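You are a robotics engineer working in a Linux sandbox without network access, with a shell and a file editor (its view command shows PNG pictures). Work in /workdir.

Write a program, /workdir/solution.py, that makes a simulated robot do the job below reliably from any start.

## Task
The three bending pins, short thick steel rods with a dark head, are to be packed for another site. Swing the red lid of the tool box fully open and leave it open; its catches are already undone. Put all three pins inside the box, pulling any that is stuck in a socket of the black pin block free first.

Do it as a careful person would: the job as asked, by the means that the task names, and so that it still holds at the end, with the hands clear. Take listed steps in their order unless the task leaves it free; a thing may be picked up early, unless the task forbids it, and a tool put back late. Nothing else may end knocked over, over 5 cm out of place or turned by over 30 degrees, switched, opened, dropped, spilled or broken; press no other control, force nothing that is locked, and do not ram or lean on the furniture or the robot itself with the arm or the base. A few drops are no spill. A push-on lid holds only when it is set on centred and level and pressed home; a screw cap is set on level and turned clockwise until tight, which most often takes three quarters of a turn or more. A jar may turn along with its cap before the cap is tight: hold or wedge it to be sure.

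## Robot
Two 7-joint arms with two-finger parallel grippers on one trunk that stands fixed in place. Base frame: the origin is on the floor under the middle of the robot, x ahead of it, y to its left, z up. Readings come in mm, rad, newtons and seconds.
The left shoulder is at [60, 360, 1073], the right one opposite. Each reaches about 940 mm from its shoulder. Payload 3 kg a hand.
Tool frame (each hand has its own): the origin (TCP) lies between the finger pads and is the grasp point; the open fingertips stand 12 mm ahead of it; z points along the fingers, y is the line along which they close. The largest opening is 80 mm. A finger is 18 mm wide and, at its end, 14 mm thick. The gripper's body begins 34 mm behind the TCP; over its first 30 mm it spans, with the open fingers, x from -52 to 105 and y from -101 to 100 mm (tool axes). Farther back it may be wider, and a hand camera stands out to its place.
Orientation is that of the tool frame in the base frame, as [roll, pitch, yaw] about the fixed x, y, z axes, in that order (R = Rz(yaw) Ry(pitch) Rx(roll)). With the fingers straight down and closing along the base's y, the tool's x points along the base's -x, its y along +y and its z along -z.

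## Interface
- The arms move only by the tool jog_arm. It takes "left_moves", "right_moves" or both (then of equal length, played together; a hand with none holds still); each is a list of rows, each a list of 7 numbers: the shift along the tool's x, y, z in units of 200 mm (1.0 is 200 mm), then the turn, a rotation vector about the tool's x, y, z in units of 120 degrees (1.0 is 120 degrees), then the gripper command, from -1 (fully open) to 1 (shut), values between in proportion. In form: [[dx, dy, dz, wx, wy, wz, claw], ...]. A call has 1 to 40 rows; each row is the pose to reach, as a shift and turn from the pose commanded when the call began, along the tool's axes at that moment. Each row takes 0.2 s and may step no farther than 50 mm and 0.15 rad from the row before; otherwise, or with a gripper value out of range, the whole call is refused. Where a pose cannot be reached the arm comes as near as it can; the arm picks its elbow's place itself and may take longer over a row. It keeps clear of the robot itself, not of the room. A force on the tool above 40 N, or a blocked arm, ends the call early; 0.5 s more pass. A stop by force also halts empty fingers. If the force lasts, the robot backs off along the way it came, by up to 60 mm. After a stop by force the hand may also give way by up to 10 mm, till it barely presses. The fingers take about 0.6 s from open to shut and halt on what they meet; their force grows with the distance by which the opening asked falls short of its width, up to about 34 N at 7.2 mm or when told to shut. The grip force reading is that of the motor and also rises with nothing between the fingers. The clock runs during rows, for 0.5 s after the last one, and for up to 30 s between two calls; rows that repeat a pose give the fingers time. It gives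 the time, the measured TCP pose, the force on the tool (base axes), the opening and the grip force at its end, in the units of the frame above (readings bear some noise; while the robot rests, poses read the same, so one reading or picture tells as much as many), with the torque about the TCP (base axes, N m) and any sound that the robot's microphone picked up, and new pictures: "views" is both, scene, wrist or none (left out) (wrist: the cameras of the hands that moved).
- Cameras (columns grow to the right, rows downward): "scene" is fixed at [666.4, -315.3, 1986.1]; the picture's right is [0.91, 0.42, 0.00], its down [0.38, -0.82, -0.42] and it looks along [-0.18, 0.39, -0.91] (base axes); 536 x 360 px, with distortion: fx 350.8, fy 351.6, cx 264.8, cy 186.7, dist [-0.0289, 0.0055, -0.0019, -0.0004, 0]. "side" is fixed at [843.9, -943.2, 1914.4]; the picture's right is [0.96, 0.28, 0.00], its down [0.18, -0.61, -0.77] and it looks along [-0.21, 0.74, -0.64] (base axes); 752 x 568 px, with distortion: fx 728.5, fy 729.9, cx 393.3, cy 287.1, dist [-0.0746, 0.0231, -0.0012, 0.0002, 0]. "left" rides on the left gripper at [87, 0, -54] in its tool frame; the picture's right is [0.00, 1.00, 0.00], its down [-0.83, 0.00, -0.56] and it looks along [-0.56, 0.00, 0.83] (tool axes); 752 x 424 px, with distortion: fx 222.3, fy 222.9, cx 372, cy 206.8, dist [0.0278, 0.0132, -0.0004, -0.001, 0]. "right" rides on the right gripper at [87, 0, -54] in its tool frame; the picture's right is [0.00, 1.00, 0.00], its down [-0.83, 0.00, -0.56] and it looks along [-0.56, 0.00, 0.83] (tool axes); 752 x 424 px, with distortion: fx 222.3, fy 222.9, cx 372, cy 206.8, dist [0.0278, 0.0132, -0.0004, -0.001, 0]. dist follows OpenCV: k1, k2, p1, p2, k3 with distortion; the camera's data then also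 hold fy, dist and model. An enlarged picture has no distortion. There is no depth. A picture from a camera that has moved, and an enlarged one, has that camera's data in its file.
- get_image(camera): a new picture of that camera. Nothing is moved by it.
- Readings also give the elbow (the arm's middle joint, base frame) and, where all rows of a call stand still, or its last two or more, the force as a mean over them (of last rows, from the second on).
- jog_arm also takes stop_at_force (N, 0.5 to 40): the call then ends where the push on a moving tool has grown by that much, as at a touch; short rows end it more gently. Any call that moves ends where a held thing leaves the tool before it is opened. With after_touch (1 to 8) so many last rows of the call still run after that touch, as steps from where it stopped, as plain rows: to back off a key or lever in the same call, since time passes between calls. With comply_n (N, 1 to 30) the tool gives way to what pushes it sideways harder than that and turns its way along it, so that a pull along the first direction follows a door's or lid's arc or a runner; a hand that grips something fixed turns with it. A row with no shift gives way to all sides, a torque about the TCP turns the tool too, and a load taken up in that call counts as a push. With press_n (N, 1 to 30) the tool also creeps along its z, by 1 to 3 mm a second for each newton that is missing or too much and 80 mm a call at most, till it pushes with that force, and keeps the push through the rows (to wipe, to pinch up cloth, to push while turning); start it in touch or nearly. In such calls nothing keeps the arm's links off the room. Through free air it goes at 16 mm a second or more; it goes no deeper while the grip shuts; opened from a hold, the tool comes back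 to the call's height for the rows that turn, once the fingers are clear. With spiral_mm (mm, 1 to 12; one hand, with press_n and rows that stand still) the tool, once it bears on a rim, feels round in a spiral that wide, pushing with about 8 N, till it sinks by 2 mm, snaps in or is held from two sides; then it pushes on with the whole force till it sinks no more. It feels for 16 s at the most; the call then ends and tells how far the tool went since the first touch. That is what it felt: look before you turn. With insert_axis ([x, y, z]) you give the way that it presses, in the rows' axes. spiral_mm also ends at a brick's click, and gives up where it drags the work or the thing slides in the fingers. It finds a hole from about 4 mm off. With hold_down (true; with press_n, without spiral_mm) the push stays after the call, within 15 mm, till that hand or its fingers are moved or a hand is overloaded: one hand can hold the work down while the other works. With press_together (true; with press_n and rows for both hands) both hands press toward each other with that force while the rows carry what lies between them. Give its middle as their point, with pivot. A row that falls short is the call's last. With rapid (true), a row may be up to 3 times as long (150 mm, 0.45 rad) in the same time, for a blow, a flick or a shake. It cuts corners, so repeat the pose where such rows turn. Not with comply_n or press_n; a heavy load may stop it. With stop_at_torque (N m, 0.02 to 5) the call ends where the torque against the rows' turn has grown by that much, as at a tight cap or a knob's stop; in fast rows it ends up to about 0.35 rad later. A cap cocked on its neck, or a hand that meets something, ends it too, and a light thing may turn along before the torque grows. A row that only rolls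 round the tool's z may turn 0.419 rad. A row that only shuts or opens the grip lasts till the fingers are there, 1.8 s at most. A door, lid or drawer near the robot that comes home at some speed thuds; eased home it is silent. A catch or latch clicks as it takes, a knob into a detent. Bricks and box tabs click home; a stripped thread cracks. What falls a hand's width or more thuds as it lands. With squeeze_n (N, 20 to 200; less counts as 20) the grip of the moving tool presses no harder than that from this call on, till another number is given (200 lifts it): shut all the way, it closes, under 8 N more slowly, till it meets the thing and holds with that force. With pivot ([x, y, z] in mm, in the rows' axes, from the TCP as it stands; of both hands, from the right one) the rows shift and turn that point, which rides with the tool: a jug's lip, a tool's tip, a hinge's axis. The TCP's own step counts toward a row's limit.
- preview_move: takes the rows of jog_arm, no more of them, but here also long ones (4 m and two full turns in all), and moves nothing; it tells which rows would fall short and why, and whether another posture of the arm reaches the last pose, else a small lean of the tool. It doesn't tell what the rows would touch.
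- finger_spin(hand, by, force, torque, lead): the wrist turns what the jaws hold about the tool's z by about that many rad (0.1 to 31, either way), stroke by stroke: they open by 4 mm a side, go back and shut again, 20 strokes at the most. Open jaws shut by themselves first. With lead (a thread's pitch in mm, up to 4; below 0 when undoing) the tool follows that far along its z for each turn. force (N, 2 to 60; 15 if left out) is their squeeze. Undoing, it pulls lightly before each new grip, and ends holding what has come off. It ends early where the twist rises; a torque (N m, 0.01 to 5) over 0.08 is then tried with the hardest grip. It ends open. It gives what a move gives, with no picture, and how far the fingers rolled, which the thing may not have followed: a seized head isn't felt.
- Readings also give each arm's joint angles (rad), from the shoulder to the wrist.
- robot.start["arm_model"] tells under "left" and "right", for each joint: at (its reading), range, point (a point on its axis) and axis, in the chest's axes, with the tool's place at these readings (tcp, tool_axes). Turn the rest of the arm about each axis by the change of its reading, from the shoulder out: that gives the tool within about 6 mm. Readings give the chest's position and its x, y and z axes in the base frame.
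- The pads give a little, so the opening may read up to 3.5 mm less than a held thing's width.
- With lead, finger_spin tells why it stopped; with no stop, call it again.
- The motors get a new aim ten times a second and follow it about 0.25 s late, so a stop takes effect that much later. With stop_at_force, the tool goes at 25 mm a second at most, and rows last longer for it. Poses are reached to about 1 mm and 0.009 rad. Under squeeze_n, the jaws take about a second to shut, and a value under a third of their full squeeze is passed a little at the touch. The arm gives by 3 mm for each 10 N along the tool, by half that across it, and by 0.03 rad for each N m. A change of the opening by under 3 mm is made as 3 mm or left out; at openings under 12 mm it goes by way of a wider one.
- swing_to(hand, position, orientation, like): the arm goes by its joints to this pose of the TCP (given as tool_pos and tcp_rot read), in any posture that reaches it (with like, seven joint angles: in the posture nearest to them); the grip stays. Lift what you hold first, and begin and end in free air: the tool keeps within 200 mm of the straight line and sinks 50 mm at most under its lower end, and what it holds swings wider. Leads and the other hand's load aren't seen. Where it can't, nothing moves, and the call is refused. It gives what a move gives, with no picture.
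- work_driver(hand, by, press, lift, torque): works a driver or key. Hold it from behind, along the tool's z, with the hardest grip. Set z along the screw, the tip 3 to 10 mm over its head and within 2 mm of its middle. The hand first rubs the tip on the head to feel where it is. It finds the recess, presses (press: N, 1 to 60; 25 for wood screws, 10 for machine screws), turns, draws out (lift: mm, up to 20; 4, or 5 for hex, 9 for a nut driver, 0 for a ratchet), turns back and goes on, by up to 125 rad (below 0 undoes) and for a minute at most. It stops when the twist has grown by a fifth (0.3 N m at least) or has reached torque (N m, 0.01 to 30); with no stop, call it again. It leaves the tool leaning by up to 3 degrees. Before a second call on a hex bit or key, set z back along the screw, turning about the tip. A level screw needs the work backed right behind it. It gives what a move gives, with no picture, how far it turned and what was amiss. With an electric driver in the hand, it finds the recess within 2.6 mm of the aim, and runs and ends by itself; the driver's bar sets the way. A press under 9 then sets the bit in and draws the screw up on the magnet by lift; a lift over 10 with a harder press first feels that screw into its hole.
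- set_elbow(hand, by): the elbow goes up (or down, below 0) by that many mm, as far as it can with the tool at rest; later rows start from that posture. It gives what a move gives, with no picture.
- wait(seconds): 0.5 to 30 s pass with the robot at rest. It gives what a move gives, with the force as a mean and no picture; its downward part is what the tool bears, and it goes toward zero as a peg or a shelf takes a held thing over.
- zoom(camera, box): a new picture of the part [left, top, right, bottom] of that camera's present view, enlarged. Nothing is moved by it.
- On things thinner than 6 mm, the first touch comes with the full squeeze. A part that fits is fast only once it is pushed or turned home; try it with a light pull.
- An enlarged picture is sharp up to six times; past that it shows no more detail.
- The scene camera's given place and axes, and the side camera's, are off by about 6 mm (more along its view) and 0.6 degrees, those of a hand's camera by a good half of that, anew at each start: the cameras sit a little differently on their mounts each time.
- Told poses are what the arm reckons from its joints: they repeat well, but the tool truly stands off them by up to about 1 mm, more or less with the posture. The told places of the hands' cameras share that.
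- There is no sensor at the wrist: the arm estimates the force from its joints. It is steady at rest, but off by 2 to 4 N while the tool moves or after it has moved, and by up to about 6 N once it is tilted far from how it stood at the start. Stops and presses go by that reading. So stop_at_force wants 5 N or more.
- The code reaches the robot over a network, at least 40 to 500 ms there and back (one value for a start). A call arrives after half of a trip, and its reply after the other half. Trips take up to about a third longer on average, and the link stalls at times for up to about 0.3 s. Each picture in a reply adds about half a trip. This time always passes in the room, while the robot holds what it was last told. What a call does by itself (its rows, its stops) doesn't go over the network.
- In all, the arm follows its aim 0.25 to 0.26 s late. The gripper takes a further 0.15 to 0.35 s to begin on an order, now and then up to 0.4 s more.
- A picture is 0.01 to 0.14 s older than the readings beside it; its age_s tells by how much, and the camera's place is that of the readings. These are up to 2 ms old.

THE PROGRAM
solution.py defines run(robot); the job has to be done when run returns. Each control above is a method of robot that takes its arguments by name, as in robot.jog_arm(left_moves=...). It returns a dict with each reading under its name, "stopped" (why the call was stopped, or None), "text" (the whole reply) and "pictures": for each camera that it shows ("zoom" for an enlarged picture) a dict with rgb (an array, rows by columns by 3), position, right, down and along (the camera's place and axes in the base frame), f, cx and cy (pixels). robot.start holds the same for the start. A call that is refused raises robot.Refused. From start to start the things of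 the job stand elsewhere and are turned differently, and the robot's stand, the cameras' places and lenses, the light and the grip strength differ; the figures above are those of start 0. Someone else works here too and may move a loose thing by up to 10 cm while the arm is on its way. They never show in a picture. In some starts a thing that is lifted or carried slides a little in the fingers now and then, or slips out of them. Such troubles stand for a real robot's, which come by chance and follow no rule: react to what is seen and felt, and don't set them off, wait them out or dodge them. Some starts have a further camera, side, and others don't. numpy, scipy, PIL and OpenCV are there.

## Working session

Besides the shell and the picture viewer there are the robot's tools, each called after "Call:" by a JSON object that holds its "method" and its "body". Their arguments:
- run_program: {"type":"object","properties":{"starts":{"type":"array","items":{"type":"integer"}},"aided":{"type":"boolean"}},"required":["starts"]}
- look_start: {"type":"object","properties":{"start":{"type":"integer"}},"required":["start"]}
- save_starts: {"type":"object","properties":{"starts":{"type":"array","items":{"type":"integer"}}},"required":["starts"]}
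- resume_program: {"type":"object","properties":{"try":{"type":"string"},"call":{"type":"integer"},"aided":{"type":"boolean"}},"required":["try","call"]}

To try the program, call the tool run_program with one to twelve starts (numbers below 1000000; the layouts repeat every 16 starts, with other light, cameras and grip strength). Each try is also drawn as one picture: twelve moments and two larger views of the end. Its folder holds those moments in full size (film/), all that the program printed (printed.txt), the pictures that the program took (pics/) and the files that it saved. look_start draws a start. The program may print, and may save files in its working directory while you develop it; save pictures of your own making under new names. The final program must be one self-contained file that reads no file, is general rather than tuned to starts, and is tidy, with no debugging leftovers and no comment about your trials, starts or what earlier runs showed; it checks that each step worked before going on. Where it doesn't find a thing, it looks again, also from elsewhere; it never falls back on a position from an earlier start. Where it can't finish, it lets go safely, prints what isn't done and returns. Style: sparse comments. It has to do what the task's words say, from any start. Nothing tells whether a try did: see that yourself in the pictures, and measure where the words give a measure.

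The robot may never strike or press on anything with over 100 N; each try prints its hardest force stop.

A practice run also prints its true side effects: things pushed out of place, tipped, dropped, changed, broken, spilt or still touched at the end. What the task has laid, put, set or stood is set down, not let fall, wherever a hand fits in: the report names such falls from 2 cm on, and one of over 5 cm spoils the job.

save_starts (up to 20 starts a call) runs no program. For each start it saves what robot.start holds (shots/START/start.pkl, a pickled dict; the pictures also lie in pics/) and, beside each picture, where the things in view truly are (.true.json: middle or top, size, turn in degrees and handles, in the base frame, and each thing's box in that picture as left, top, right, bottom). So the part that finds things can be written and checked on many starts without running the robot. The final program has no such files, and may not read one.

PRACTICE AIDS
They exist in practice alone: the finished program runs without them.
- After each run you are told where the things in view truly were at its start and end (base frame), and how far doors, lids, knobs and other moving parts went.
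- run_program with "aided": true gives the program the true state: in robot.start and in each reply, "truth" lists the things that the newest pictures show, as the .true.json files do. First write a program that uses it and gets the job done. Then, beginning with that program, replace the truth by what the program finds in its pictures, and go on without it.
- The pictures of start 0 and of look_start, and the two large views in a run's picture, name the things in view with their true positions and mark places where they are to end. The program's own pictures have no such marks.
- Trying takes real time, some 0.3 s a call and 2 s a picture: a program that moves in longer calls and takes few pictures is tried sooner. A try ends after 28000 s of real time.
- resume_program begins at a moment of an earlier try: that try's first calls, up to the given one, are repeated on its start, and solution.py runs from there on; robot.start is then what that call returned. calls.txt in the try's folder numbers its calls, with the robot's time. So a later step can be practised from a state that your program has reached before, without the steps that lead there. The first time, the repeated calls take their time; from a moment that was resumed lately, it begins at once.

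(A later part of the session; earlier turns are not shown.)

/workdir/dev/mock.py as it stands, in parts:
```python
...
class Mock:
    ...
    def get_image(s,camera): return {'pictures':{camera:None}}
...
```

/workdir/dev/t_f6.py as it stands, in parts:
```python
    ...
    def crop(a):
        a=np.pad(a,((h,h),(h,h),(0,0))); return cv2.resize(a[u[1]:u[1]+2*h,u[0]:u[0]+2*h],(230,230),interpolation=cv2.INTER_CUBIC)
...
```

Call:
{"method": "run_program", "body": {"starts": [312,313,314,315,316,317,318,319,320,321,322,323]}}

```text
start 312: the program ran to its end; ended at 357 s after 151 calls; force stops 0; side effects: none; picture: runs/030_start312/film.png
truly, at the start (base frame, mm): tool box lid middle [591.0, 213.0, 1067.0], turned to -0.0 degrees (shut 0.0, open 105.0); bending pin middle [748.0, -180.0, 965.0], turned 0.0 degrees; tool box middle [592.0, 212.0, 963.0], turned -169.0 degrees; bending pin middle [748.0, -80.0, 965.0], turned 0.0 degrees; bending pin middle [570.0, -267.0, 910.0], turned 0.0 degrees; right tool box catch middle [457.0, 320.0, 986.0], turned to 90.0 degrees (shut 0.0, open 90.0)
truly, at the end (base frame, mm): tool box lid middle [625.0, 37.0, 1118.0], turned to 105.0 degrees (shut 0.0, open 105.0); bending pin middle [528.0, 192.0, 915.0], turned 14.0 degrees; tool box middle [591.0, 212.0, 963.0], turned -169.0 degrees; bending pin middle [622.0, 204.0, 915.0], turned 11.0 degrees; bending pin middle [570.0, 223.0, 915.0], turned -169.0 degrees; vice jaw middle [408.0, 510.0, 970.0], slid to -0.0 (shut 0.0, open 80.0); vice screw bar middle [333.0, 510.0, 946.0], turned to -0.0 degrees (shut 0.0, open 200.0)
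truly, parts that move: tool box lid turns from 0 (shut) to 105 (open) degrees: -0 at the start, -0 to 105 on the way, 105 at the end; right tool box catch turns from 0 (shut) to 90 (open) degrees: 90 at the start, 90 to 90 on the way, 90 at the end; left tool box catch turns from 0 (shut) to 90 (open) degrees: 90 at the start, 90 to 90 on the way, 90 at the end; anti-spatter spray bottle trigger turns from 0 (shut) to 20 (open) degrees: -0 at the start, -0 to -0 on the way, -0 at the end; vice jaw slides from 0 (shut) to 80 (open) mm: -0 at the start, -0 to -0 on the way, -0 at the end; vice screw bar turns from 0 (shut) to 200 (open) degrees: -0 at the start, -0 to -0 on the way, -0 at the end
Trouble: the pin slipped out of the fingers
Done: the lid is open and the pins are in the box

start 313: the program ran to its end; ended at 380 s after 158 calls; force stops 0; side effects: none; picture: runs/030_start313/film.png
truly, at the start (base frame, mm): tool box lid middle [556.0, 110.0, 1067.0], turned to -0.0 degrees (shut 0.0, open 105.0); bending pin middle [698.0, -230.0, 965.0], turned 0.0 degrees; tool box middle [557.0, 110.0, 963.0], turned -88.0 degrees; bending pin middle [698.0, -130.0, 965.0], turned 0.0 degrees; bending pin middle [520.0, -317.0, 910.0], turned 0.0 degrees; left tool box catch middle [421.0, 216.0, 986.0], turned to 90.0 degrees (shut 0.0, open 90.0); right tool box catch middle [430.0, -7.0, 986.0], turned to 90.0 degrees (shut 0.0, open 90.0)
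truly, at the end (base frame, mm): tool box lid middle [735.0, 119.0, 1118.0], turned to 105.0 degrees (shut 0.0, open 105.0); bending pin middle [580.0, 190.0, 914.0], turned -88.0 degrees; tool box middle [558.0, 112.0, 963.0], turned -88.0 degrees; bending pin middle [566.0, 83.0, 914.0], turned 93.0 degrees; bending pin middle [542.0, 37.0, 914.0], turned 90.0 degrees; vice jaw middle [358.0, 460.0, 970.0], slid to -0.0 (shut 0.0, open 80.0); vice screw bar middle [283.0, 460.0, 946.0], turned to -0.0 degrees (shut 0.0, open 200.0)
truly, parts that move: tool box lid turns from 0 (shut) to 105 (open) degrees: -0 at the start, -0 to 105 on the way, 105 at the end; left tool box catch turns from 0 (shut) to 90 (open) degrees: 90 at the start, 90 to 90 on the way, 90 at the end; right tool box catch turns from 0 (shut) to 90 (open) degrees: 90 at the start, 90 to 90 on the way, 90 at the end; vice jaw slides from 0 (shut) to 80 (open) mm: -0 at the start, -0 to -0 on the way, -0 at the end; vice screw bar turns from 0 (shut) to 200 (open) degrees: -0 at the start, -0 to -0 on the way, -0 at the end; anti-spatter spray bottle trigger turns from 0 (shut) to 20 (open) degrees: -0 at the start, -0 to -0 on the way, -0 at the end; right workbench drawer slides from 0 (shut) to 415 (open) mm: 0 at the start, 0 to 0 on the way, 0 at the end; left workbench drawer slides from 0 (shut) to 415 (open) mm: 0 at the start, 0 to 0 on the way, 0 at the end
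Trouble: the pin slipped out of the fingers
Done: the lid is open and the pins are in the box

start 314: the program ran to its end; ended at 315 s after 128 calls; force stops 0; side effects: none; picture: runs/030_start314/film.png
truly, at the start (base frame, mm): tool box lid middle [577.0, 237.0, 1067.0], turned to -0.0 degrees (shut 0.0, open 105.0); bending pin middle [748.0, -180.0, 965.0], turned 0.0 degrees; tool box middle [577.0, 236.0, 963.0], turned -156.0 degrees; bending pin middle [748.0, -80.0, 965.0], turned 0.0 degrees; bending pin middle [570.0, -267.0, 910.0], turned 0.0 degrees; right tool box catch middle [421.0, 310.0, 986.0], turned to 90.0 degrees (shut 0.0, open 90.0); left tool box catch middle [625.0, 403.0, 986.0], turned to 90.0 degrees (shut 0.0, open 90.0)
truly, at the end (base frame, mm): tool box lid middle [650.0, 74.0, 1118.0], turned to 105.0 degrees (shut 0.0, open 105.0); bending pin middle [517.0, 206.0, 915.0], turned 46.0 degrees; tool box middle [577.0, 236.0, 963.0], turned -156.0 degrees; bending pin middle [709.0, -153.0, 934.0], turned 90.0 degrees; bending pin middle [607.0, 222.0, 915.0], turned 24.0 degrees; vice jaw middle [408.0, 510.0, 970.0], slid to -0.0 (shut 0.0, open 80.0); vice screw bar middle [333.0, 510.0, 946.0], turned to -0.0 degrees (shut 0.0, open 200.0); right tool box catch middle [421.0, 311.0, 986.0], turned to 90.0 degrees (shut 0.0, open 90.0)
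truly, parts that move: tool box lid turns from 0 (shut) to 105 (open) degrees: -0 at the start, -0 to 105 on the way, 105 at the end; right tool box catch turns from 0 (shut) to 90 (open) degrees: 90 at the start, 90 to 90 on the way, 90 at the end; left tool box catch turns from 0 (shut) to 90 (open) degrees: 90 at the start, 90 to 90 on the way, 90 at the end; vice jaw slides from 0 (shut) to 80 (open) mm: -0 at the start, -0 to -0 on the way, -0 at the end; anti-spatter spray bottle trigger turns from 0 (shut) to 20 (open) degrees: -0 at the start, -0 to -0 on the way, -0 at the end; vice screw bar turns from 0 (shut) to 200 (open) degrees: -0 at the start, -0 to -0 on the way, -0 at the end
Trouble: the left arm has no clear way
Trouble: the pin slipped out of the fingers
Not done: only 2 of the 3 pins are in the box

start 315: the program ran to its end; ended at 278 s after 100 calls; force stops 0; side effects: none; picture: runs/030_start315/film.png
truly, at the start (base frame, mm): tool box lid middle [508.0, 107.0, 1067.0], turned to -0.0 degrees (shut 0.0, open 105.0); bending pin middle [748.0, -230.0, 965.0], turned 0.0 degrees; tool box middle [509.0, 107.0, 963.0], turned -88.0 degrees; bending pin middle [748.0, -130.0, 965.0], turned 0.0 degrees; bending pin middle [570.0, -317.0, 910.0], turned 0.0 degrees
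truly, at the end (base frame, mm): tool box lid middle [688.0, 114.0, 1118.0], turned to 105.0 degrees (shut 0.0, open 105.0); bending pin middle [515.0, 81.0, 915.0], turned 92.0 degrees; tool box middle [510.0, 109.0, 963.0], turned -88.0 degrees; bending pin middle [513.0, 128.0, 915.0], turned 92.0 degrees; bending pin middle [494.0, 33.0, 914.0], turned 91.0 degrees; vice jaw middle [408.0, 460.0, 970.0], slid to -0.0 (shut 0.0, open 80.0); vice screw bar middle [333.0, 460.0, 946.0], turned to -0.0 degrees (shut 0.0, open 200.0)
truly, parts that move: tool box lid turns from 0 (shut) to 105 (open) degrees: -0 at the start, -0 to 105 on the way, 105 at the end; left tool box catch turns from 0 (shut) to 90 (open) degrees: 90 at the start, 90 to 90 on the way, 90 at the end; right tool box catch turns from 0 (shut) to 90 (open) degrees: 90 at the start, 90 to 90 on the way, 90 at the end; vice jaw slides from 0 (shut) to 80 (open) mm: -0 at the start, -0 to -0 on the way, -0 at the end; vice screw bar turns from 0 (shut) to 200 (open) degrees: -0 at the start, -0 to -0 on the way, -0 at the end; left workbench drawer slides from 0 (shut) to 415 (open) mm: 0 at the start, 0 to 0 on the way, 0 at the end; anti-spatter spray bottle trigger turns from 0 (shut) to 20 (open) degrees: -0 at the start, -0 to -0 on the way, -0 at the end
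Trouble: the pin has been moved
Done: the lid is open and the pins are in the box

start 316: the program ran to its end; ended at 234 s after 94 calls; force stops 0; side effects: none; picture: runs/030_start316/film.png
truly, at the start (base frame, mm): tool box lid middle [628.0, 306.0, 1067.0], turned to -0.0 degrees (shut 0.0, open 105.0); bending pin middle [748.0, -180.0, 965.0], turned 0.0 degrees; tool box middle [629.0, 306.0, 963.0], turned -100.0 degrees; bending pin middle [748.0, -80.0, 965.0], turned 0.0 degrees; bending pin middle [570.0, -267.0, 910.0], turned 0.0 degrees; right tool box catch middle [481.0, 218.0, 986.0], turned to 90.0 degrees (shut 0.0, open 90.0); left tool box catch middle [518.0, 439.0, 986.0], turned to 90.0 degrees (shut 0.0, open 90.0)
truly, at the end (base frame, mm): tool box lid middle [805.0, 278.0, 1118.0], turned to 105.0 degrees (shut 0.0, open 105.0); bending pin middle [621.0, 283.0, 915.0], turned 79.0 degrees; tool box middle [630.0, 308.0, 963.0], turned -100.0 degrees; bending pin middle [619.0, 230.0, 915.0], turned -101.0 degrees; bending pin middle [655.0, 321.0, 914.0], turned 80.0 degrees; vice jaw middle [408.0, 510.0, 970.0], slid to -0.0 (shut 0.0, open 80.0); vice screw bar middle [333.0, 510.0, 946.0], turned to -0.0 degrees (shut 0.0, open 200.0)
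truly, parts that move: tool box lid turns from 0 (shut) to 105 (open) degrees: -0 at the start, -0 to 105 on the way, 105 at the end; right tool box catch turns from 0 (shut) to 90 (open) degrees: 90 at the start, 90 to 90 on the way, 90 at the end; left tool box catch turns from 0 (shut) to 90 (open) degrees: 90 at the start, 90 to 90 on the way, 90 at the end; anti-spatter spray bottle trigger turns from 0 (shut) to 20 (open) degrees: -0 at the start, -0 to -0 on the way, -0 at the end; vice jaw slides from 0 (shut) to 80 (open) mm: -0 at the start, -0 to -0 on the way, -0 at the end; vice screw bar turns from 0 (shut) to 200 (open) degrees: -0 at the start, -0 to -0 on the way, -0 at the end
Done: the lid is open and the pins are in the box

start 317: the program ran to its end; ended at 177 s after 78 calls; force stops 0; side effects: pin on the floor; toolbox was pushed out of place; picture: runs/030_start317/film.png
truly, at the start (base frame, mm): tool box lid middle [621.0, 146.0, 1067.0], turned to -0.0 degrees (shut 0.0, open 105.0); bending pin middle [798.0, -180.0, 965.0], turned 0.0 degrees; tool box middle [621.0, 145.0, 963.0], turned -177.0 degrees; bending pin middle [798.0, -80.0, 965.0], turned 0.0 degrees; bending pin middle [620.0, -267.0, 910.0], turned 0.0 degrees
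truly, at the end (base frame, mm): tool box lid middle [697.0, -212.0, 1118.0], turned to 105.0 degrees (shut 0.0, open 105.0); bending pin middle [-289.0, -536.0, 11.0], turned 13.0 degrees; tool box middle [546.0, -118.0, 963.0], turned -122.0 degrees; bending pin middle [798.0, -79.0, 965.0], turned -1.0 degrees; bending pin middle [625.0, -270.0, 911.0], turned -7.0 degrees; vice screw bar middle [383.0, 510.0, 946.0], turned to -0.0 degrees (shut 0.0, open 200.0); vice jaw middle [458.0, 510.0, 970.0], slid to -0.0 (shut 0.0, open 80.0)
truly, parts that move: tool box lid turns from 0 (shut) to 105 (open) degrees: -0 at the start, -0 to 105 on the way, 105 at the end; right tool box catch turns from 0 (shut) to 90 (open) degrees: 90 at the start, 90 to 90 on the way, 90 at the end; left tool box catch turns from 0 (shut) to 90 (open) degrees: 90 at the start, 90 to 90 on the way, 90 at the end; vice jaw slides from 0 (shut) to 80 (open) mm: -0 at the start, -0 to -0 on the way, -0 at the end; vice screw bar turns from 0 (shut) to 200 (open) degrees: -0 at the start, -0 to -0 on the way, -0 at the end; anti-spatter spray bottle trigger turns from 0 (shut) to 20 (open) degrees: -0 at the start, -0 to -0 on the way, -0 at the end
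Trouble: the pin met something on its way down
Trouble: the pin slipped out of the fingers
Trouble: no arm can look there
Trouble: no arm can look there
Trouble: no arm can look there
Trouble: no arm can look there
Trouble: no arm can look there
Trouble: no arm can look there
Trouble: no arm can look there
Trouble: no arm can look there
Trouble: no arm can look there
Trouble: no arm can look there
Trouble: no arm can look there
Trouble: no arm can look there
Trouble: no arm can look there
Trouble: no arm can look there
Not done: the lid is not fully open; only 0 of the 3 pins are in the box

start 318: the program ran to its end; ended at 262 s after 108 calls; force stops 0; side effects: none; picture: runs/030_start318/film.png
truly, at the start (base frame, mm): tool box lid middle [572.0, 317.0, 1067.0], turned to -0.0 degrees (shut 0.0, open 105.0); bending pin middle [748.0, -180.0, 965.0], turned 0.0 degrees; tool box middle [572.0, 316.0, 963.0], turned -177.0 degrees; bending pin middle [748.0, -80.0, 965.0], turned 0.0 degrees; bending pin middle [570.0, -267.0, 910.0], turned 0.0 degrees
truly, at the end (base frame, mm): tool box lid middle [579.0, 138.0, 1118.0], turned to 105.0 degrees (shut 0.0, open 105.0); bending pin middle [576.0, 311.0, 914.0], turned 161.0 degrees; tool box middle [571.0, 315.0, 963.0], turned -177.0 degrees; bending pin middle [500.0, 308.0, 915.0], turned -180.0 degrees; bending pin middle [636.0, 338.0, 914.0], turned -178.0 degrees; right tool box catch middle [453.0, 441.0, 986.0], turned to 90.0 degrees (shut 0.0, open 90.0); vice jaw middle [408.0, 510.0, 970.0], slid to -0.0 (shut 0.0, open 80.0); vice screw bar middle [333.0, 510.0, 946.0], turned to -0.0 degrees (shut 0.0, open 200.0)
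truly, parts that move: tool box lid turns from 0 (shut) to 105 (open) degrees: -0 at the start, -0 to 105 on the way, 105 at the end; right tool box catch turns from 0 (shut) to 90 (open) degrees: 90 at the start, 90 to 90 on the way, 90 at the end; left tool box catch turns from 0 (shut) to 90 (open) degrees: 90 at the start, 90 to 90 on the way, 90 at the end; vice jaw slides from 0 (shut) to 80 (open) mm: -0 at the start, -0 to -0 on the way, -0 at the end; anti-spatter spray bottle trigger turns from 0 (shut) to 20 (open) degrees: -0 at the start, -0 to -0 on the way, -0 at the end; vice screw bar turns from 0 (shut) to 200 (open) degrees: -0 at the start, -0 to -0 on the way, -0 at the end
Done: the lid is open and the pins are in the box

start 319: the program ran to its end; ended at 225 s after 94 calls; force stops 0; side effects: none; picture: runs/030_start319/film.png
truly, at the start (base frame, mm): tool box lid middle [519.0, 95.0, 1067.0], turned to -0.0 degrees (shut 0.0, open 105.0); bending pin middle [748.0, -230.0, 965.0], turned 0.0 degrees; tool box middle [520.0, 95.0, 963.0], turned -95.0 degrees; bending pin middle [748.0, -130.0, 965.0], turned 0.0 degrees; bending pin middle [570.0, -317.0, 910.0], turned 0.0 degrees; right tool box catch middle [379.0, -5.0, 986.0], turned to 90.0 degrees (shut 0.0, open 90.0)
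truly, at the end (base frame, mm): tool box lid middle [698.0, 81.0, 1118.0], turned to 105.0 degrees (shut 0.0, open 105.0); bending pin middle [523.0, 69.0, 915.0], turned 86.0 degrees; tool box middle [521.0, 97.0, 963.0], turned -95.0 degrees; bending pin middle [525.0, 117.0, 914.0], turned 85.0 degrees; bending pin middle [534.0, 20.0, 914.0], turned 85.0 degrees; vice jaw middle [408.0, 460.0, 970.0], slid to -0.0 (shut 0.0, open 80.0); vice screw bar middle [333.0, 460.0, 946.0], turned to -0.0 degrees (shut 0.0, open 200.0)
truly, parts that move: tool box lid turns from 0 (shut) to 105 (open) degrees: -0 at the start, -0 to 105 on the way, 105 at the end; right tool box catch turns from 0 (shut) to 90 (open) degrees: 90 at the start, 90 to 90 on the way, 90 at the end; left tool box catch turns from 0 (shut) to 90 (open) degrees: 90 at the start, 90 to 90 on the way, 90 at the end; vice jaw slides from 0 (shut) to 80 (open) mm: -0 at the start, -0 to -0 on the way, -0 at the end; vice screw bar turns from 0 (shut) to 200 (open) degrees: -0 at the start, -0 to -0 on the way, -0 at the end; left workbench drawer slides from 0 (shut) to 415 (open) mm: 0 at the start, 0 to 0 on the way, 0 at the end; anti-spatter spray bottle trigger turns from 0 (shut) to 20 (open) degrees: -0 at the start, -0 to -0 on the way, -0 at the end; right workbench drawer slides from 0 (shut) to 415 (open) mm: 0 at the start, 0 to 0 on the way, 0 at the end
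Done: the lid is open and the pins are in the box

start 320: the program ran to its end; ended at 263 s after 101 calls; force stops 0; side effects: none; picture: runs/030_start320/film.png
truly, at the start (base frame, mm): tool box lid middle [643.0, 109.0, 1067.0], turned to -0.0 degrees (shut 0.0, open 105.0); bending pin middle [798.0, -130.0, 965.0], turned 0.0 degrees; tool box middle [643.0, 110.0, 963.0], turned 0.0 degrees; bending pin middle [798.0, -30.0, 965.0], turned 0.0 degrees; bending pin middle [620.0, -217.0, 910.0], turned 0.0 degrees; left tool box catch middle [532.0, -23.0, 986.0], turned to 90.0 degrees (shut 0.0, open 90.0)
truly, at the end (base frame, mm): tool box lid middle [638.0, 289.0, 1118.0], turned to 105.0 degrees (shut 0.0, open 105.0); bending pin middle [608.0, 113.0, 914.0], turned -178.0 degrees; tool box middle [640.0, 112.0, 963.0], turned 1.0 degrees; bending pin middle [668.0, 132.0, 914.0], turned -178.0 degrees; bending pin middle [563.0, 129.0, 915.0], turned -179.0 degrees
truly, parts that move: tool box lid turns from 0 (shut) to 105 (open) degrees: -0 at the start, -0 to 105 on the way, 105 at the end; left tool box catch turns from 0 (shut) to 90 (open) degrees: 90 at the start, 90 to 90 on the way, 90 at the end; right tool box catch turns from 0 (shut) to 90 (open) degrees: 90 at the start, 90 to 90 on the way, 90 at the end; vice jaw slides from 0 (shut) to 80 (open) mm: -0 at the start, -0 to -0 on the way, -0 at the end; anti-spatter spray bottle trigger turns from 0 (shut) to 20 (open) degrees: -0 at the start, -0 to -0 on the way, -0 at the end
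Done: the lid is open and the pins are in the box

start 321: the program ran to its end; ended at 309 s after 134 calls; force stops 0; side effects: none; picture: runs/030_start321/film.png
truly, at the start (base frame, mm): tool box lid middle [472.0, 111.0, 1067.0], turned to -0.0 degrees (shut 0.0, open 105.0); bending pin middle [698.0, -180.0, 965.0], turned 0.0 degrees; tool box middle [473.0, 111.0, 963.0], turned -91.0 degrees; bending pin middle [698.0, -80.0, 965.0], turned 0.0 degrees; bending pin middle [520.0, -267.0, 910.0], turned 0.0 degrees
truly, at the end (base frame, mm): tool box lid middle [652.0, 109.0, 1118.0], turned to 105.0 degrees (shut 0.0, open 105.0); bending pin middle [478.0, 89.0, 915.0], turned 88.0 degrees; tool box middle [474.0, 113.0, 963.0], turned -91.0 degrees; bending pin middle [477.0, 191.0, 915.0], turned -90.0 degrees; bending pin middle [456.0, 37.0, 914.0], turned 89.0 degrees; vice jaw middle [358.0, 510.0, 970.0], slid to -0.0 (shut 0.0, open 80.0); vice screw bar middle [283.0, 510.0, 946.0], turned to -0.0 degrees (shut 0.0, open 200.0)
truly, parts that move: tool box lid turns from 0 (shut) to 105 (open) degrees: -0 at the start, -0 to 105 on the way, 105 at the end; left tool box catch turns from 0 (shut) to 90 (open) degrees: 90 at the start, 90 to 90 on the way, 90 at the end; right tool box catch turns from 0 (shut) to 90 (open) degrees: 90 at the start, 90 to 90 on the way, 90 at the end; vice jaw slides from 0 (shut) to 80 (open) mm: -0 at the start, -0 to -0 on the way, -0 at the end; vice screw bar turns from 0 (shut) to 200 (open) degrees: -0 at the start, -0 to -0 on the way, -0 at the end; left workbench drawer slides from 0 (shut) to 415 (open) mm: 0 at the start, 0 to 0 on the way, 0 at the end; anti-spatter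 spray bottle trigger turns from 0 (shut) to 20 (open) degrees: -0 at the start, -0 to -0 on the way, -0 at the end; right workbench drawer slides from 0 (shut) to 415 (open) mm: 0 at the start, 0 to 0 on the way, 0 at the end
Trouble: the pin slipped out of the fingers
Done: the lid is open and the pins are in the box

start 322: the program ran to its end; ended at 240 s after 98 calls; force stops 0; side effects: none; picture: runs/030_start322/film.png
truly, at the start (base frame, mm): tool box lid middle [511.0, 193.0, 1067.0], turned to -0.0 degrees (shut 0.0, open 105.0); bending pin middle [698.0, -180.0, 965.0], turned 0.0 degrees; tool box middle [513.0, 193.0, 963.0], turned -110.0 degrees; bending pin middle [698.0, -80.0, 965.0], turned 0.0 degrees; bending pin middle [520.0, -267.0, 910.0], turned 0.0 degrees; left tool box catch middle [427.0, 343.0, 986.0], turned to 90.0 degrees (shut 0.0, open 90.0); right tool box catch middle [350.0, 133.0, 986.0], turned to 90.0 degrees (shut 0.0, open 90.0)
truly, at the end (base frame, mm): tool box lid middle [679.0, 129.0, 1118.0], turned to 105.0 degrees (shut 0.0, open 105.0); bending pin middle [506.0, 161.0, 915.0], turned 70.0 degrees; tool box middle [512.0, 190.0, 963.0], turned -110.0 degrees; bending pin middle [522.0, 207.0, 915.0], turned 70.0 degrees; bending pin middle [468.0, 124.0, 914.0], turned 70.0 degrees; vice jaw middle [358.0, 510.0, 970.0], slid to -0.0 (shut 0.0, open 80.0); vice screw bar middle [283.0, 510.0, 946.0], turned to -0.0 degrees (shut 0.0, open 200.0); left tool box catch middle [427.0, 340.0, 986.0], turned to 90.0 degrees (shut 0.0, open 90.0)
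truly, parts that move: tool box lid turns from 0 (shut) to 105 (open) degrees: -0 at the start, -0 to 105 on the way, 105 at the end; left tool box catch turns from 0 (shut) to 90 (open) degrees: 90 at the start, 90 to 90 on the way, 90 at the end; right tool box catch turns from 0 (shut) to 90 (open) degrees: 90 at the start, 90 to 90 on the way, 90 at the end; vice jaw slides from 0 (shut) to 80 (open) mm: -0 at the start, -0 to -0 on the way, -0 at the end; vice screw bar turns from 0 (shut) to 200 (open) degrees: -0 at the start, -0 to -0 on the way, -0 at the end; anti-spatter spray bottle trigger turns from 0 (shut) to 20 (open) degrees: -0 at the start, -0 to -0 on the way, -0 at the end
Done: the lid is open and the pins are in the box

start 323: the program ran to its end; ended at 333 s after 144 calls; force stops 0; side effects: none; picture: runs/030_start323/film.png
truly, at the start (base frame, mm): tool box lid middle [559.0, 191.0, 1067.0], turned to -0.0 degrees (shut 0.0, open 105.0); bending pin middle [748.0, -180.0, 965.0], turned 0.0 degrees; tool box middle [559.0, 190.0, 963.0], turned 171.0 degrees; bending pin middle [748.0, -80.0, 965.0], turned 0.0 degrees; bending pin middle [570.0, -267.0, 910.0], turned 0.0 degrees; right tool box catch middle [470.0, 338.0, 986.0], turned to 90.0 degrees (shut 0.0, open 90.0)
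truly, at the end (base frame, mm): tool box lid middle [530.0, 13.0, 1118.0], turned to 105.0 degrees (shut 0.0, open 105.0); bending pin middle [541.0, 200.0, 914.0], turned 173.0 degrees; tool box middle [558.0, 189.0, 963.0], turned 171.0 degrees; bending pin middle [599.0, 205.0, 914.0], turned 171.0 degrees; bending pin middle [498.0, 221.0, 915.0], turned 170.0 degrees; vice jaw middle [408.0, 510.0, 970.0], slid to -0.0 (shut 0.0, open 80.0); vice screw bar middle [333.0, 510.0, 946.0], turned to -0.0 degrees (shut 0.0, open 200.0)
truly, parts that move: tool box lid turns from 0 (shut) to 105 (open) degrees: -0 at the start, -0 to 105 on the way, 105 at the end; right tool box catch turns from 0 (shut) to 90 (open) degrees: 90 at the start, 90 to 90 on the way, 90 at the end; left tool box catch turns from 0 (shut) to 90 (open) degrees: 90 at the start, 90 to 90 on the way, 90 at the end; vice jaw slides from 0 (shut) to 80 (open) mm: -0 at the start, -0 to -0 on the way, -0 at the end; vice screw bar turns from 0 (shut) to 200 (open) degrees: -0 at the start, -0 to -0 on the way, -0 at the end; anti-spatter spray bottle trigger turns from 0 (shut) to 20 (open) degrees: -0 at the start, -0 to -0 on the way, -0 at the end
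Done: the lid is open and the pins are in the box
```

View /workdir/runs/030_start317/film.png

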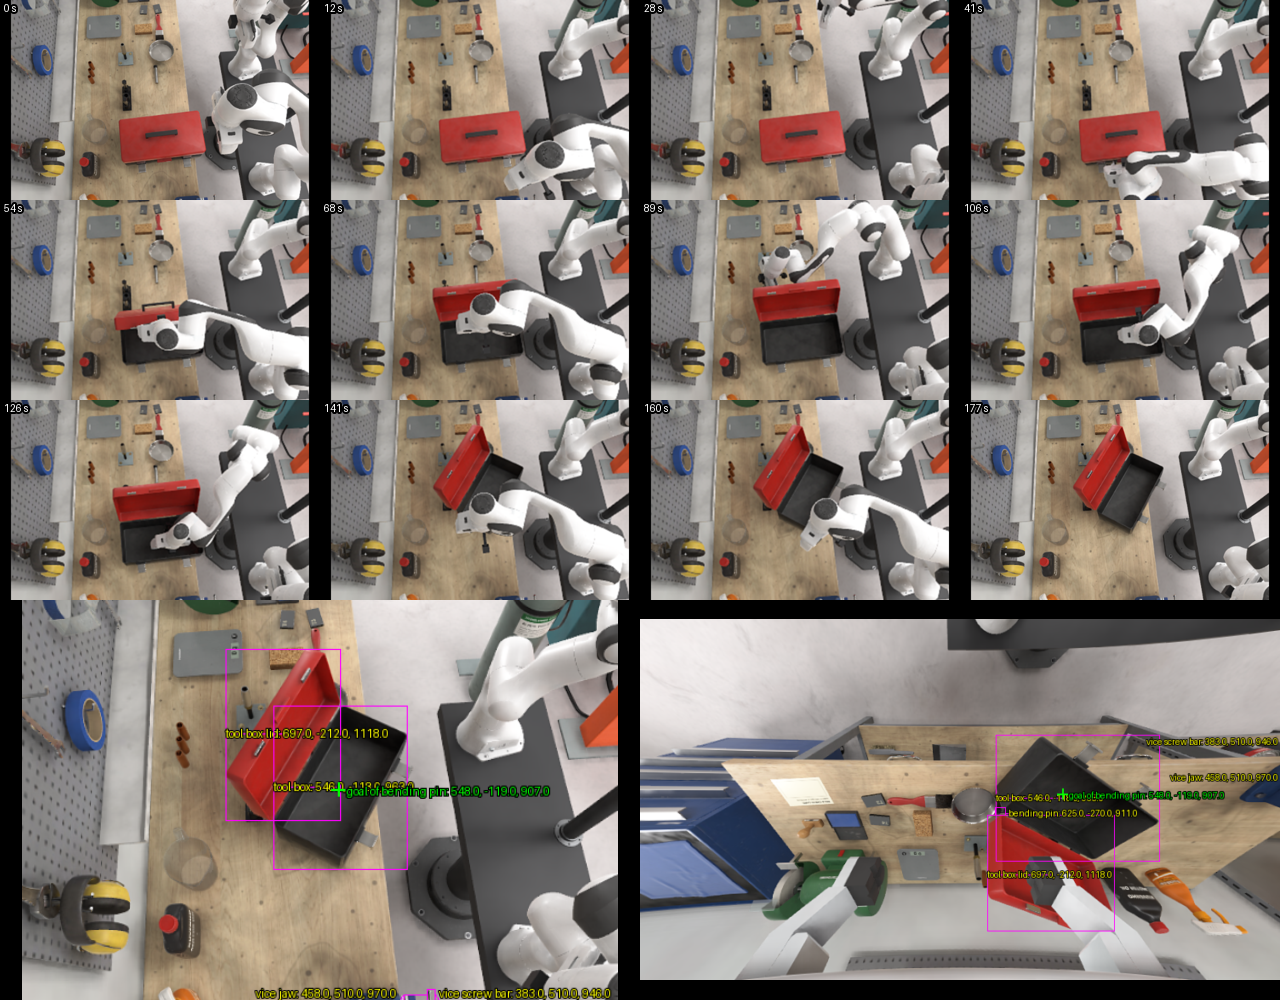

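```bash
cd /workdir/runs/030_start317 && ls . pics film && cut -c1-230 calls.txt | tail -32
```

```text
.:
calls.txt
film
film.png
pics
printed.txt
solution.py

film:
00_0s.png
01_12s.png
02_28s.png
03_41s.png
04_54s.png
05_68s.png
06_89s.png
07_106s.png
08_126s.png
09_141s.png
10_160s.png
11_177s.png

pics:
000_left.json
000_left.png
000_right.json
000_right.png
000_scene.json
000_scene.png
000_side.json
000_side.png
006_left.json
006_left.png
011_right.json
011_right.png
014_right.json
014_right.png
021_left.json
021_left.png
023_left.json
023_left.png
039_left.json
039_left.png
048_right.json
048_right.png
050_right.json
050_right.png
062_right.json
062_right.png
067_right.json
067_right.png
079_left.json
079_left.png
082_left.json
082_left.png
086_left.json
086_left.png
089_left.json
089_left.png
093_left.json
093_left.png
099_right.json
099_right.png
47 105.7 s get_image
48 113.0 s jog_arm
49 115.6 s jog_arm
50 117.0 s swing_to
51 117.1 s get_image
52 126.4 s jog_arm
53 129.9 s jog_arm
54 131.9 s swing_to
55 133.2 s swing_to
56 134.8 s swing_to
57 137.1 s swing_to
58 139.7 s swing_to
59 141.3 s swing_to
60 141.4 s get_image
61 144.7 s swing_to
62 146.3 s swing_to
63 146.3 s get_image
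64 148.5 s swing_to
65 150.7 s swing_to
66 150.7 s get_image
67 155.3 s swing_to
68 157.1 s swing_to
69 157.2 s get_image
70 159.7 s swing_to
71 161.4 s swing_to
72 161.5 s get_image
73 165.6 s swing_to
74 167.3 s swing_to
75 169.9 s swing_to
76 172.1 s jog_arm
77 172.1 s get_image
78 176.8 s swing_to
```

```bash
cd /workdir/runs/030_start317 && sed -n 25,47p calls.txt; python3 - <<'E'
from PIL import Image
ims=[Image.open(f'pics/{n}_right.png').convert('RGB') for n in('062','067')]+[Image.open(f'film/{n}.png').convert('RGB') for n in('07_106s','08_126s')]
print([i.size for i in ims])
W=Image.new('RGB',(1504,424+505))
W.paste(ims[0],(0,0));W.paste(ims[1],(752,0))
for k in(2,3): W.paste(ims[k].resize((752,505)),(752*(k-2),424))
W.save('/tmp/a.png')
E
cat pics/062_right.json; cat pics/067_right.json
```

```text
25 61.9 s jog_arm
26 64.5 s jog_arm
27 65.5 s jog_arm
28 67.7 s swing_to
29 67.8 s get_image
30 72.6 s swing_to
31 74.8 s swing_to
32 77.6 s swing_to
33 79.7 s swing_to
34 81.8 s swing_to
35 83.8 s jog_arm
36 83.9 s get_image
37 86.2 s jog_arm
38 86.2 s get_image
39 88.7 s jog_arm
40 90.7 s jog_arm
41 93.5 s jog_arm
42 99.7 s swing_to
43 100.9 s swing_to
44 102.4 s swing_to
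45 104.0 s swing_to
46 105.7 s swing_to
47 105.7 s get_image
[(752, 424), (752, 424), (640, 400), (640, 400)]
{"position": [543.9, 80.9, 1210.0], "right": [-0.9982, -0.0601, 0.0004], "down": [-0.0572, 0.9538, 0.295], "along": [-0.0181, 0.2944, -0.9555], "f": 222.3, "cx": 372.0, "cy": 206.8, "fy": 222.9, "dist": [0.0278, 0.0132, -0.0004, -0.001, 0], "model": "radial", "age_s": 0.12}{"position": [578.7, 83.3, 1209.3], "right": [-0.9832, -0.0609, -0.1719], "down": [-0.1096, 0.9508, 0.29], "along": [0.1458, 0.3039, -0.9415], "f": 222.3, "cx": 372.0, "cy": 206.8, "fy": 222.9, "dist": [0.0278, 0.0132, -0.0004, -0.001, 0], "model": "radial", "age_s": 0.109}
```

View /tmp/a.png

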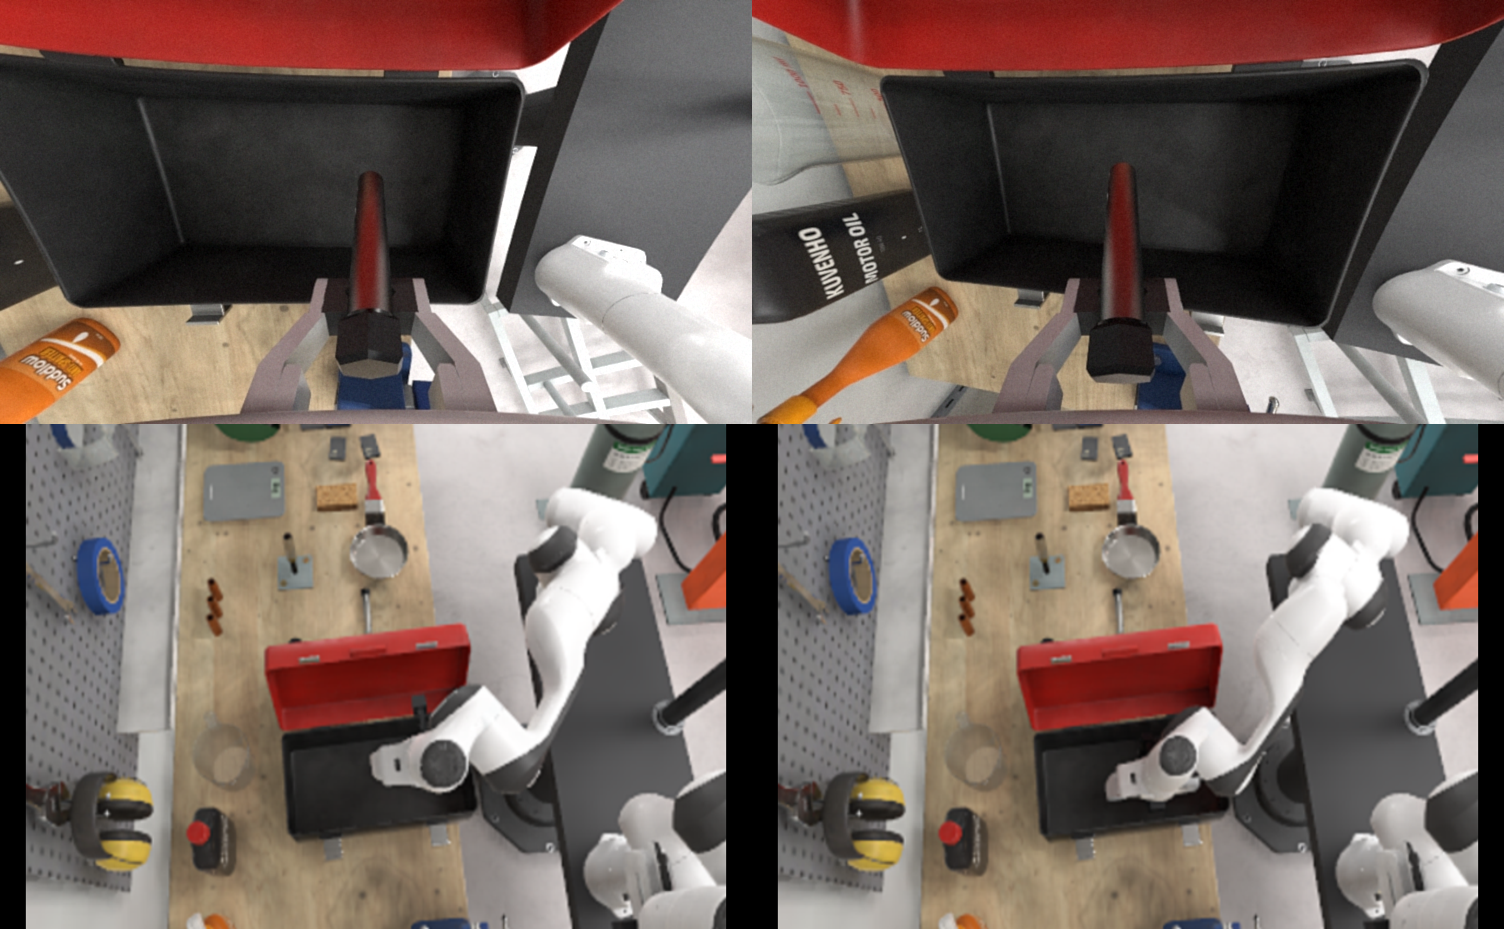

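```bash
cd /workdir && cat > solution.py <<'E'
def run(robot):
    s=robot.start
    print(s.get('stopped'))
    for k in('clock','right_tool_pos','right_tcp_rot','right_ft_force','right_wrist_torque','right_opening','right_grasp_force','right_joint angles'): print(k,s.get(k))
    print([l for l in s.get('text','').split('\n') if not l.startswith(('left','right','chest'))][:8])
    for c in('right','scene','side'):
        try: robot.get_image(camera=c)
        except Exception as e: print(e)
E
```

```text
(no output)
```

Call:
{"method": "resume_program", "body": {"try": "030_start317", "call": 48}}

```text
start 317: the program ran to its end; ended at 113 s after 3 calls; force stops 0; side effects: pin is still touched; picture: runs/031_start317/film.png
truly, at the start (base frame, mm): tool box lid middle [621.0, 146.0, 1067.0], turned to -0.0 degrees (shut 0.0, open 105.0); bending pin middle [798.0, -180.0, 965.0], turned 0.0 degrees; tool box middle [621.0, 145.0, 963.0], turned -177.0 degrees; bending pin middle [798.0, -80.0, 965.0], turned 0.0 degrees; bending pin middle [620.0, -267.0, 910.0], turned 0.0 degrees
truly, at the end (base frame, mm): tool box lid middle [632.0, -33.0, 1118.0], turned to 105.0 degrees (shut 0.0, open 105.0); bending pin middle [540.0, 132.0, 962.0], turned 65.0 degrees; tool box middle [623.0, 144.0, 963.0], turned -177.0 degrees; bending pin middle [798.0, -80.0, 965.0], turned 0.0 degrees; bending pin middle [620.0, -267.0, 910.0], turned 0.0 degrees; right tool box catch middle [505.0, 271.0, 986.0], turned to 90.0 degrees (shut 0.0, open 90.0); left tool box catch middle [729.0, 282.0, 986.0], turned to 90.0 degrees (shut 0.0, open 90.0); vice jaw middle [458.0, 510.0, 970.0], slid to -0.0 (shut 0.0, open 80.0); vice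 screw bar middle [383.0, 510.0, 946.0], turned to -0.0 degrees (shut 0.0, open 200.0); measuring jug middle [958.0, 70.0, 972.0], turned -70.0 degrees
truly, parts that move: tool box lid turns from 0 (shut) to 105 (open) degrees: -0 at the start, -0 to 105 on the way, 105 at the end; right tool box catch turns from 0 (shut) to 90 (open) degrees: 90 at the start, 90 to 90 on the way, 90 at the end; left tool box catch turns from 0 (shut) to 90 (open) degrees: 90 at the start, 90 to 90 on the way, 90 at the end; vice jaw slides from 0 (shut) to 80 (open) mm: -0 at the start, -0 to -0 on the way, -0 at the end; vice screw bar turns from 0 (shut) to 200 (open) degrees: -0 at the start, -0 to -0 on the way, -0 at the end; anti-spatter spray bottle trigger turns from 0 (shut) to 20 (open) degrees: -0 at the start, -0 to -0 on the way, -0 at the end
stopped in row 22 (right hand): the force on the tool changed by as much as was asked; the commanded pose now lies on the row's line, as far along as the tool got
clock 113.0
right_tool_pos [540.3, 150.7, 989.8]
right_tcp_rot [-3.135, -0.29, -1.512]
right_ft_force [-0.6, 0.8, -3.3]
right_wrist_torque [-0.18, 0.13, -0.02]
right_opening 18.5
right_grasp_force 20.7
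right_joint angles [1.241, 0.771, -0.562, 1.223, 0.161, 1.426, -0.89]
['clock: 113.0', "stopped in row 22 (right hand): the force on the tool changed by as much as was asked; the commanded pose now lies on the row's line, as far along as the tool got"]
```

Call:
{"method": "resume_program", "body": {"try": "030_start317", "call": 52}}

```text
start 317: the program ran to its end; ended at 127 s after 3 calls; force stops 0; side effects: pin is still touched; picture: runs/032_start317/film.png
truly, at the start (base frame, mm): tool box lid middle [621.0, 146.0, 1067.0], turned to -0.0 degrees (shut 0.0, open 105.0); bending pin middle [798.0, -180.0, 965.0], turned 0.0 degrees; tool box middle [621.0, 145.0, 963.0], turned -177.0 degrees; bending pin middle [798.0, -80.0, 965.0], turned 0.0 degrees; bending pin middle [620.0, -267.0, 910.0], turned 0.0 degrees
truly, at the end (base frame, mm): tool box lid middle [632.0, -33.0, 1118.0], turned to 105.0 degrees (shut 0.0, open 105.0); bending pin middle [587.0, 126.0, 930.0], turned 24.0 degrees; tool box middle [623.0, 144.0, 963.0], turned -177.0 degrees; bending pin middle [620.0, -267.0, 910.0], turned 0.0 degrees; right tool box catch middle [505.0, 271.0, 986.0], turned to 90.0 degrees (shut 0.0, open 90.0); left workbench drawer middle [645.0, 154.0, 778.0], slid to 0.0 (shut 0.0, open 415.0); left tool box catch middle [729.0, 282.0, 986.0], turned to 90.0 degrees (shut 0.0, open 90.0); vice jaw middle [458.0, 510.0, 970.0], slid to -0.0 (shut 0.0, open 80.0); measuring jug middle [958.0, 70.0, 972.0], turned -70.0 degrees; vice screw bar middle [383.0, 510.0, 946.0], turned to -0.0 degrees (shut 0.0, open 200.0); motor oil bottle middle [978.0, 250.0, 1011.0], turned -90.0 degrees; lid middle [978.0, 250.0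, 1115.0], turned -90.0 degrees
truly, parts that move: tool box lid turns from 0 (shut) to 105 (open) degrees: -0 at the start, -0 to 105 on the way, 105 at the end; right tool box catch turns from 0 (shut) to 90 (open) degrees: 90 at the start, 90 to 90 on the way, 90 at the end; left tool box catch turns from 0 (shut) to 90 (open) degrees: 90 at the start, 90 to 90 on the way, 90 at the end; left workbench drawer slides from 0 (shut) to 415 (open) mm: 0 at the start, 0 to 0 on the way, 0 at the end; vice jaw slides from 0 (shut) to 80 (open) mm: -0 at the start, -0 to -0 on the way, -0 at the end; vice screw bar turns from 0 (shut) to 200 (open) degrees: -0 at the start, -0 to -0 on the way, -0 at the end
None
clock 126.4
right_tool_pos [586.6, 164.1, 923.3]
right_tcp_rot [-2.965, -0.002, -1.513]
right_ft_force [-1.4, 1.1, -2.5]
right_wrist_torque [-0.13, -0.06, 0.05]
right_opening 0.0
right_grasp_force 18.7
right_joint angles [1.141, 0.742, -0.435, 1.471, 0.22, 0.86, -0.932]
['clock: 126.4']
```

Call:
{"method": "resume_program", "body": {"try": "030_start317", "call": 53}}

```text
start 317: the program ran to its end; ended at 130 s after 3 calls; force stops 0; side effects: pin is still touched; picture: runs/033_start317/film.png
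truly, at the start (base frame, mm): tool box lid middle [621.0, 146.0, 1067.0], turned to -0.0 degrees (shut 0.0, open 105.0); bending pin middle [798.0, -180.0, 965.0], turned 0.0 degrees; tool box middle [621.0, 145.0, 963.0], turned -177.0 degrees; bending pin middle [798.0, -80.0, 965.0], turned 0.0 degrees; bending pin middle [620.0, -267.0, 910.0], turned 0.0 degrees
truly, at the end (base frame, mm): tool box lid middle [632.0, -33.0, 1118.0], turned to 105.0 degrees (shut 0.0, open 105.0); bending pin middle [586.0, 126.0, 1140.0], turned 24.0 degrees; tool box middle [623.0, 144.0, 963.0], turned -177.0 degrees; bending pin middle [620.0, -267.0, 910.0], turned 0.0 degrees; right tool box catch middle [505.0, 271.0, 986.0], turned to 90.0 degrees (shut 0.0, open 90.0); left tool box catch middle [729.0, 282.0, 986.0], turned to 90.0 degrees (shut 0.0, open 90.0); left workbench drawer middle [645.0, 154.0, 778.0], slid to 0.0 (shut 0.0, open 415.0); lid middle [978.0, 250.0, 1115.0], turned -90.0 degrees; vice jaw middle [458.0, 510.0, 970.0], slid to -0.0 (shut 0.0, open 80.0); measuring jug middle [958.0, 70.0, 972.0], turned -70.0 degrees; motor oil bottle middle [978.0, 250.0, 1011.0], turned -90.0 degrees; vice screw bar middle [383.0, 510.0, 946.0], turned to -0.0 degrees (shut 0.0, open 200.0)
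truly, parts that move: tool box lid turns from 0 (shut) to 105 (open) degrees: -0 at the start, -0 to 105 on the way, 105 at the end; right tool box catch turns from 0 (shut) to 90 (open) degrees: 90 at the start, 90 to 90 on the way, 90 at the end; left tool box catch turns from 0 (shut) to 90 (open) degrees: 90 at the start, 90 to 90 on the way, 90 at the end; left workbench drawer slides from 0 (shut) to 415 (open) mm: 0 at the start, 0 to 0 on the way, 0 at the end; vice jaw slides from 0 (shut) to 80 (open) mm: -0 at the start, -0 to -0 on the way, -0 at the end; vice screw bar turns from 0 (shut) to 200 (open) degrees: -0 at the start, -0 to -0 on the way, -0 at the end
None
clock 130.1
right_tool_pos [587.4, 164.3, 1134.4]
right_tcp_rot [-2.971, 0.002, -1.508]
right_ft_force [-0.2, 1.6, -4.9]
right_wrist_torque [-0.27, -0.03, -0.08]
right_opening 0.0
right_grasp_force 19.4
right_joint angles [1.112, 0.602, -0.461, 1.14, 0.154, 1.316, -0.922]
['clock: 130.1']
```

```bash
cd /workdir/runs && ls 031_start317/pics 032_start317/pics 033_start317/pics; python3 - <<'E'
from PIL import Image
import glob
W=Image.new('RGB',(1504,424*3))
for r,d in enumerate(['031','032','033']):
    a=sorted(glob.glob(f'{d}_start317/pics/*_right.png'))[-1]; b=sorted(glob.glob(f'{d}_start317/pics/*_side.png'))[-1]
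    W.paste(Image.open(a).convert('RGB'),(0,424*r)); W.paste(Image.open(b).convert('RGB').crop((0,72,752,496)),(752,424*r))
W.save('/tmp/a.png')
E
```

```text
031_start317/pics:
066_right.json
066_right.png
067_scene.json
067_scene.png
068_side.json
068_side.png

032_start317/pics:
072_right.json
072_right.png
073_scene.json
073_scene.png
074_side.json
074_side.png

033_start317/pics:
074_right.json
074_right.png
075_scene.json
075_scene.png
076_side.json
076_side.png
```

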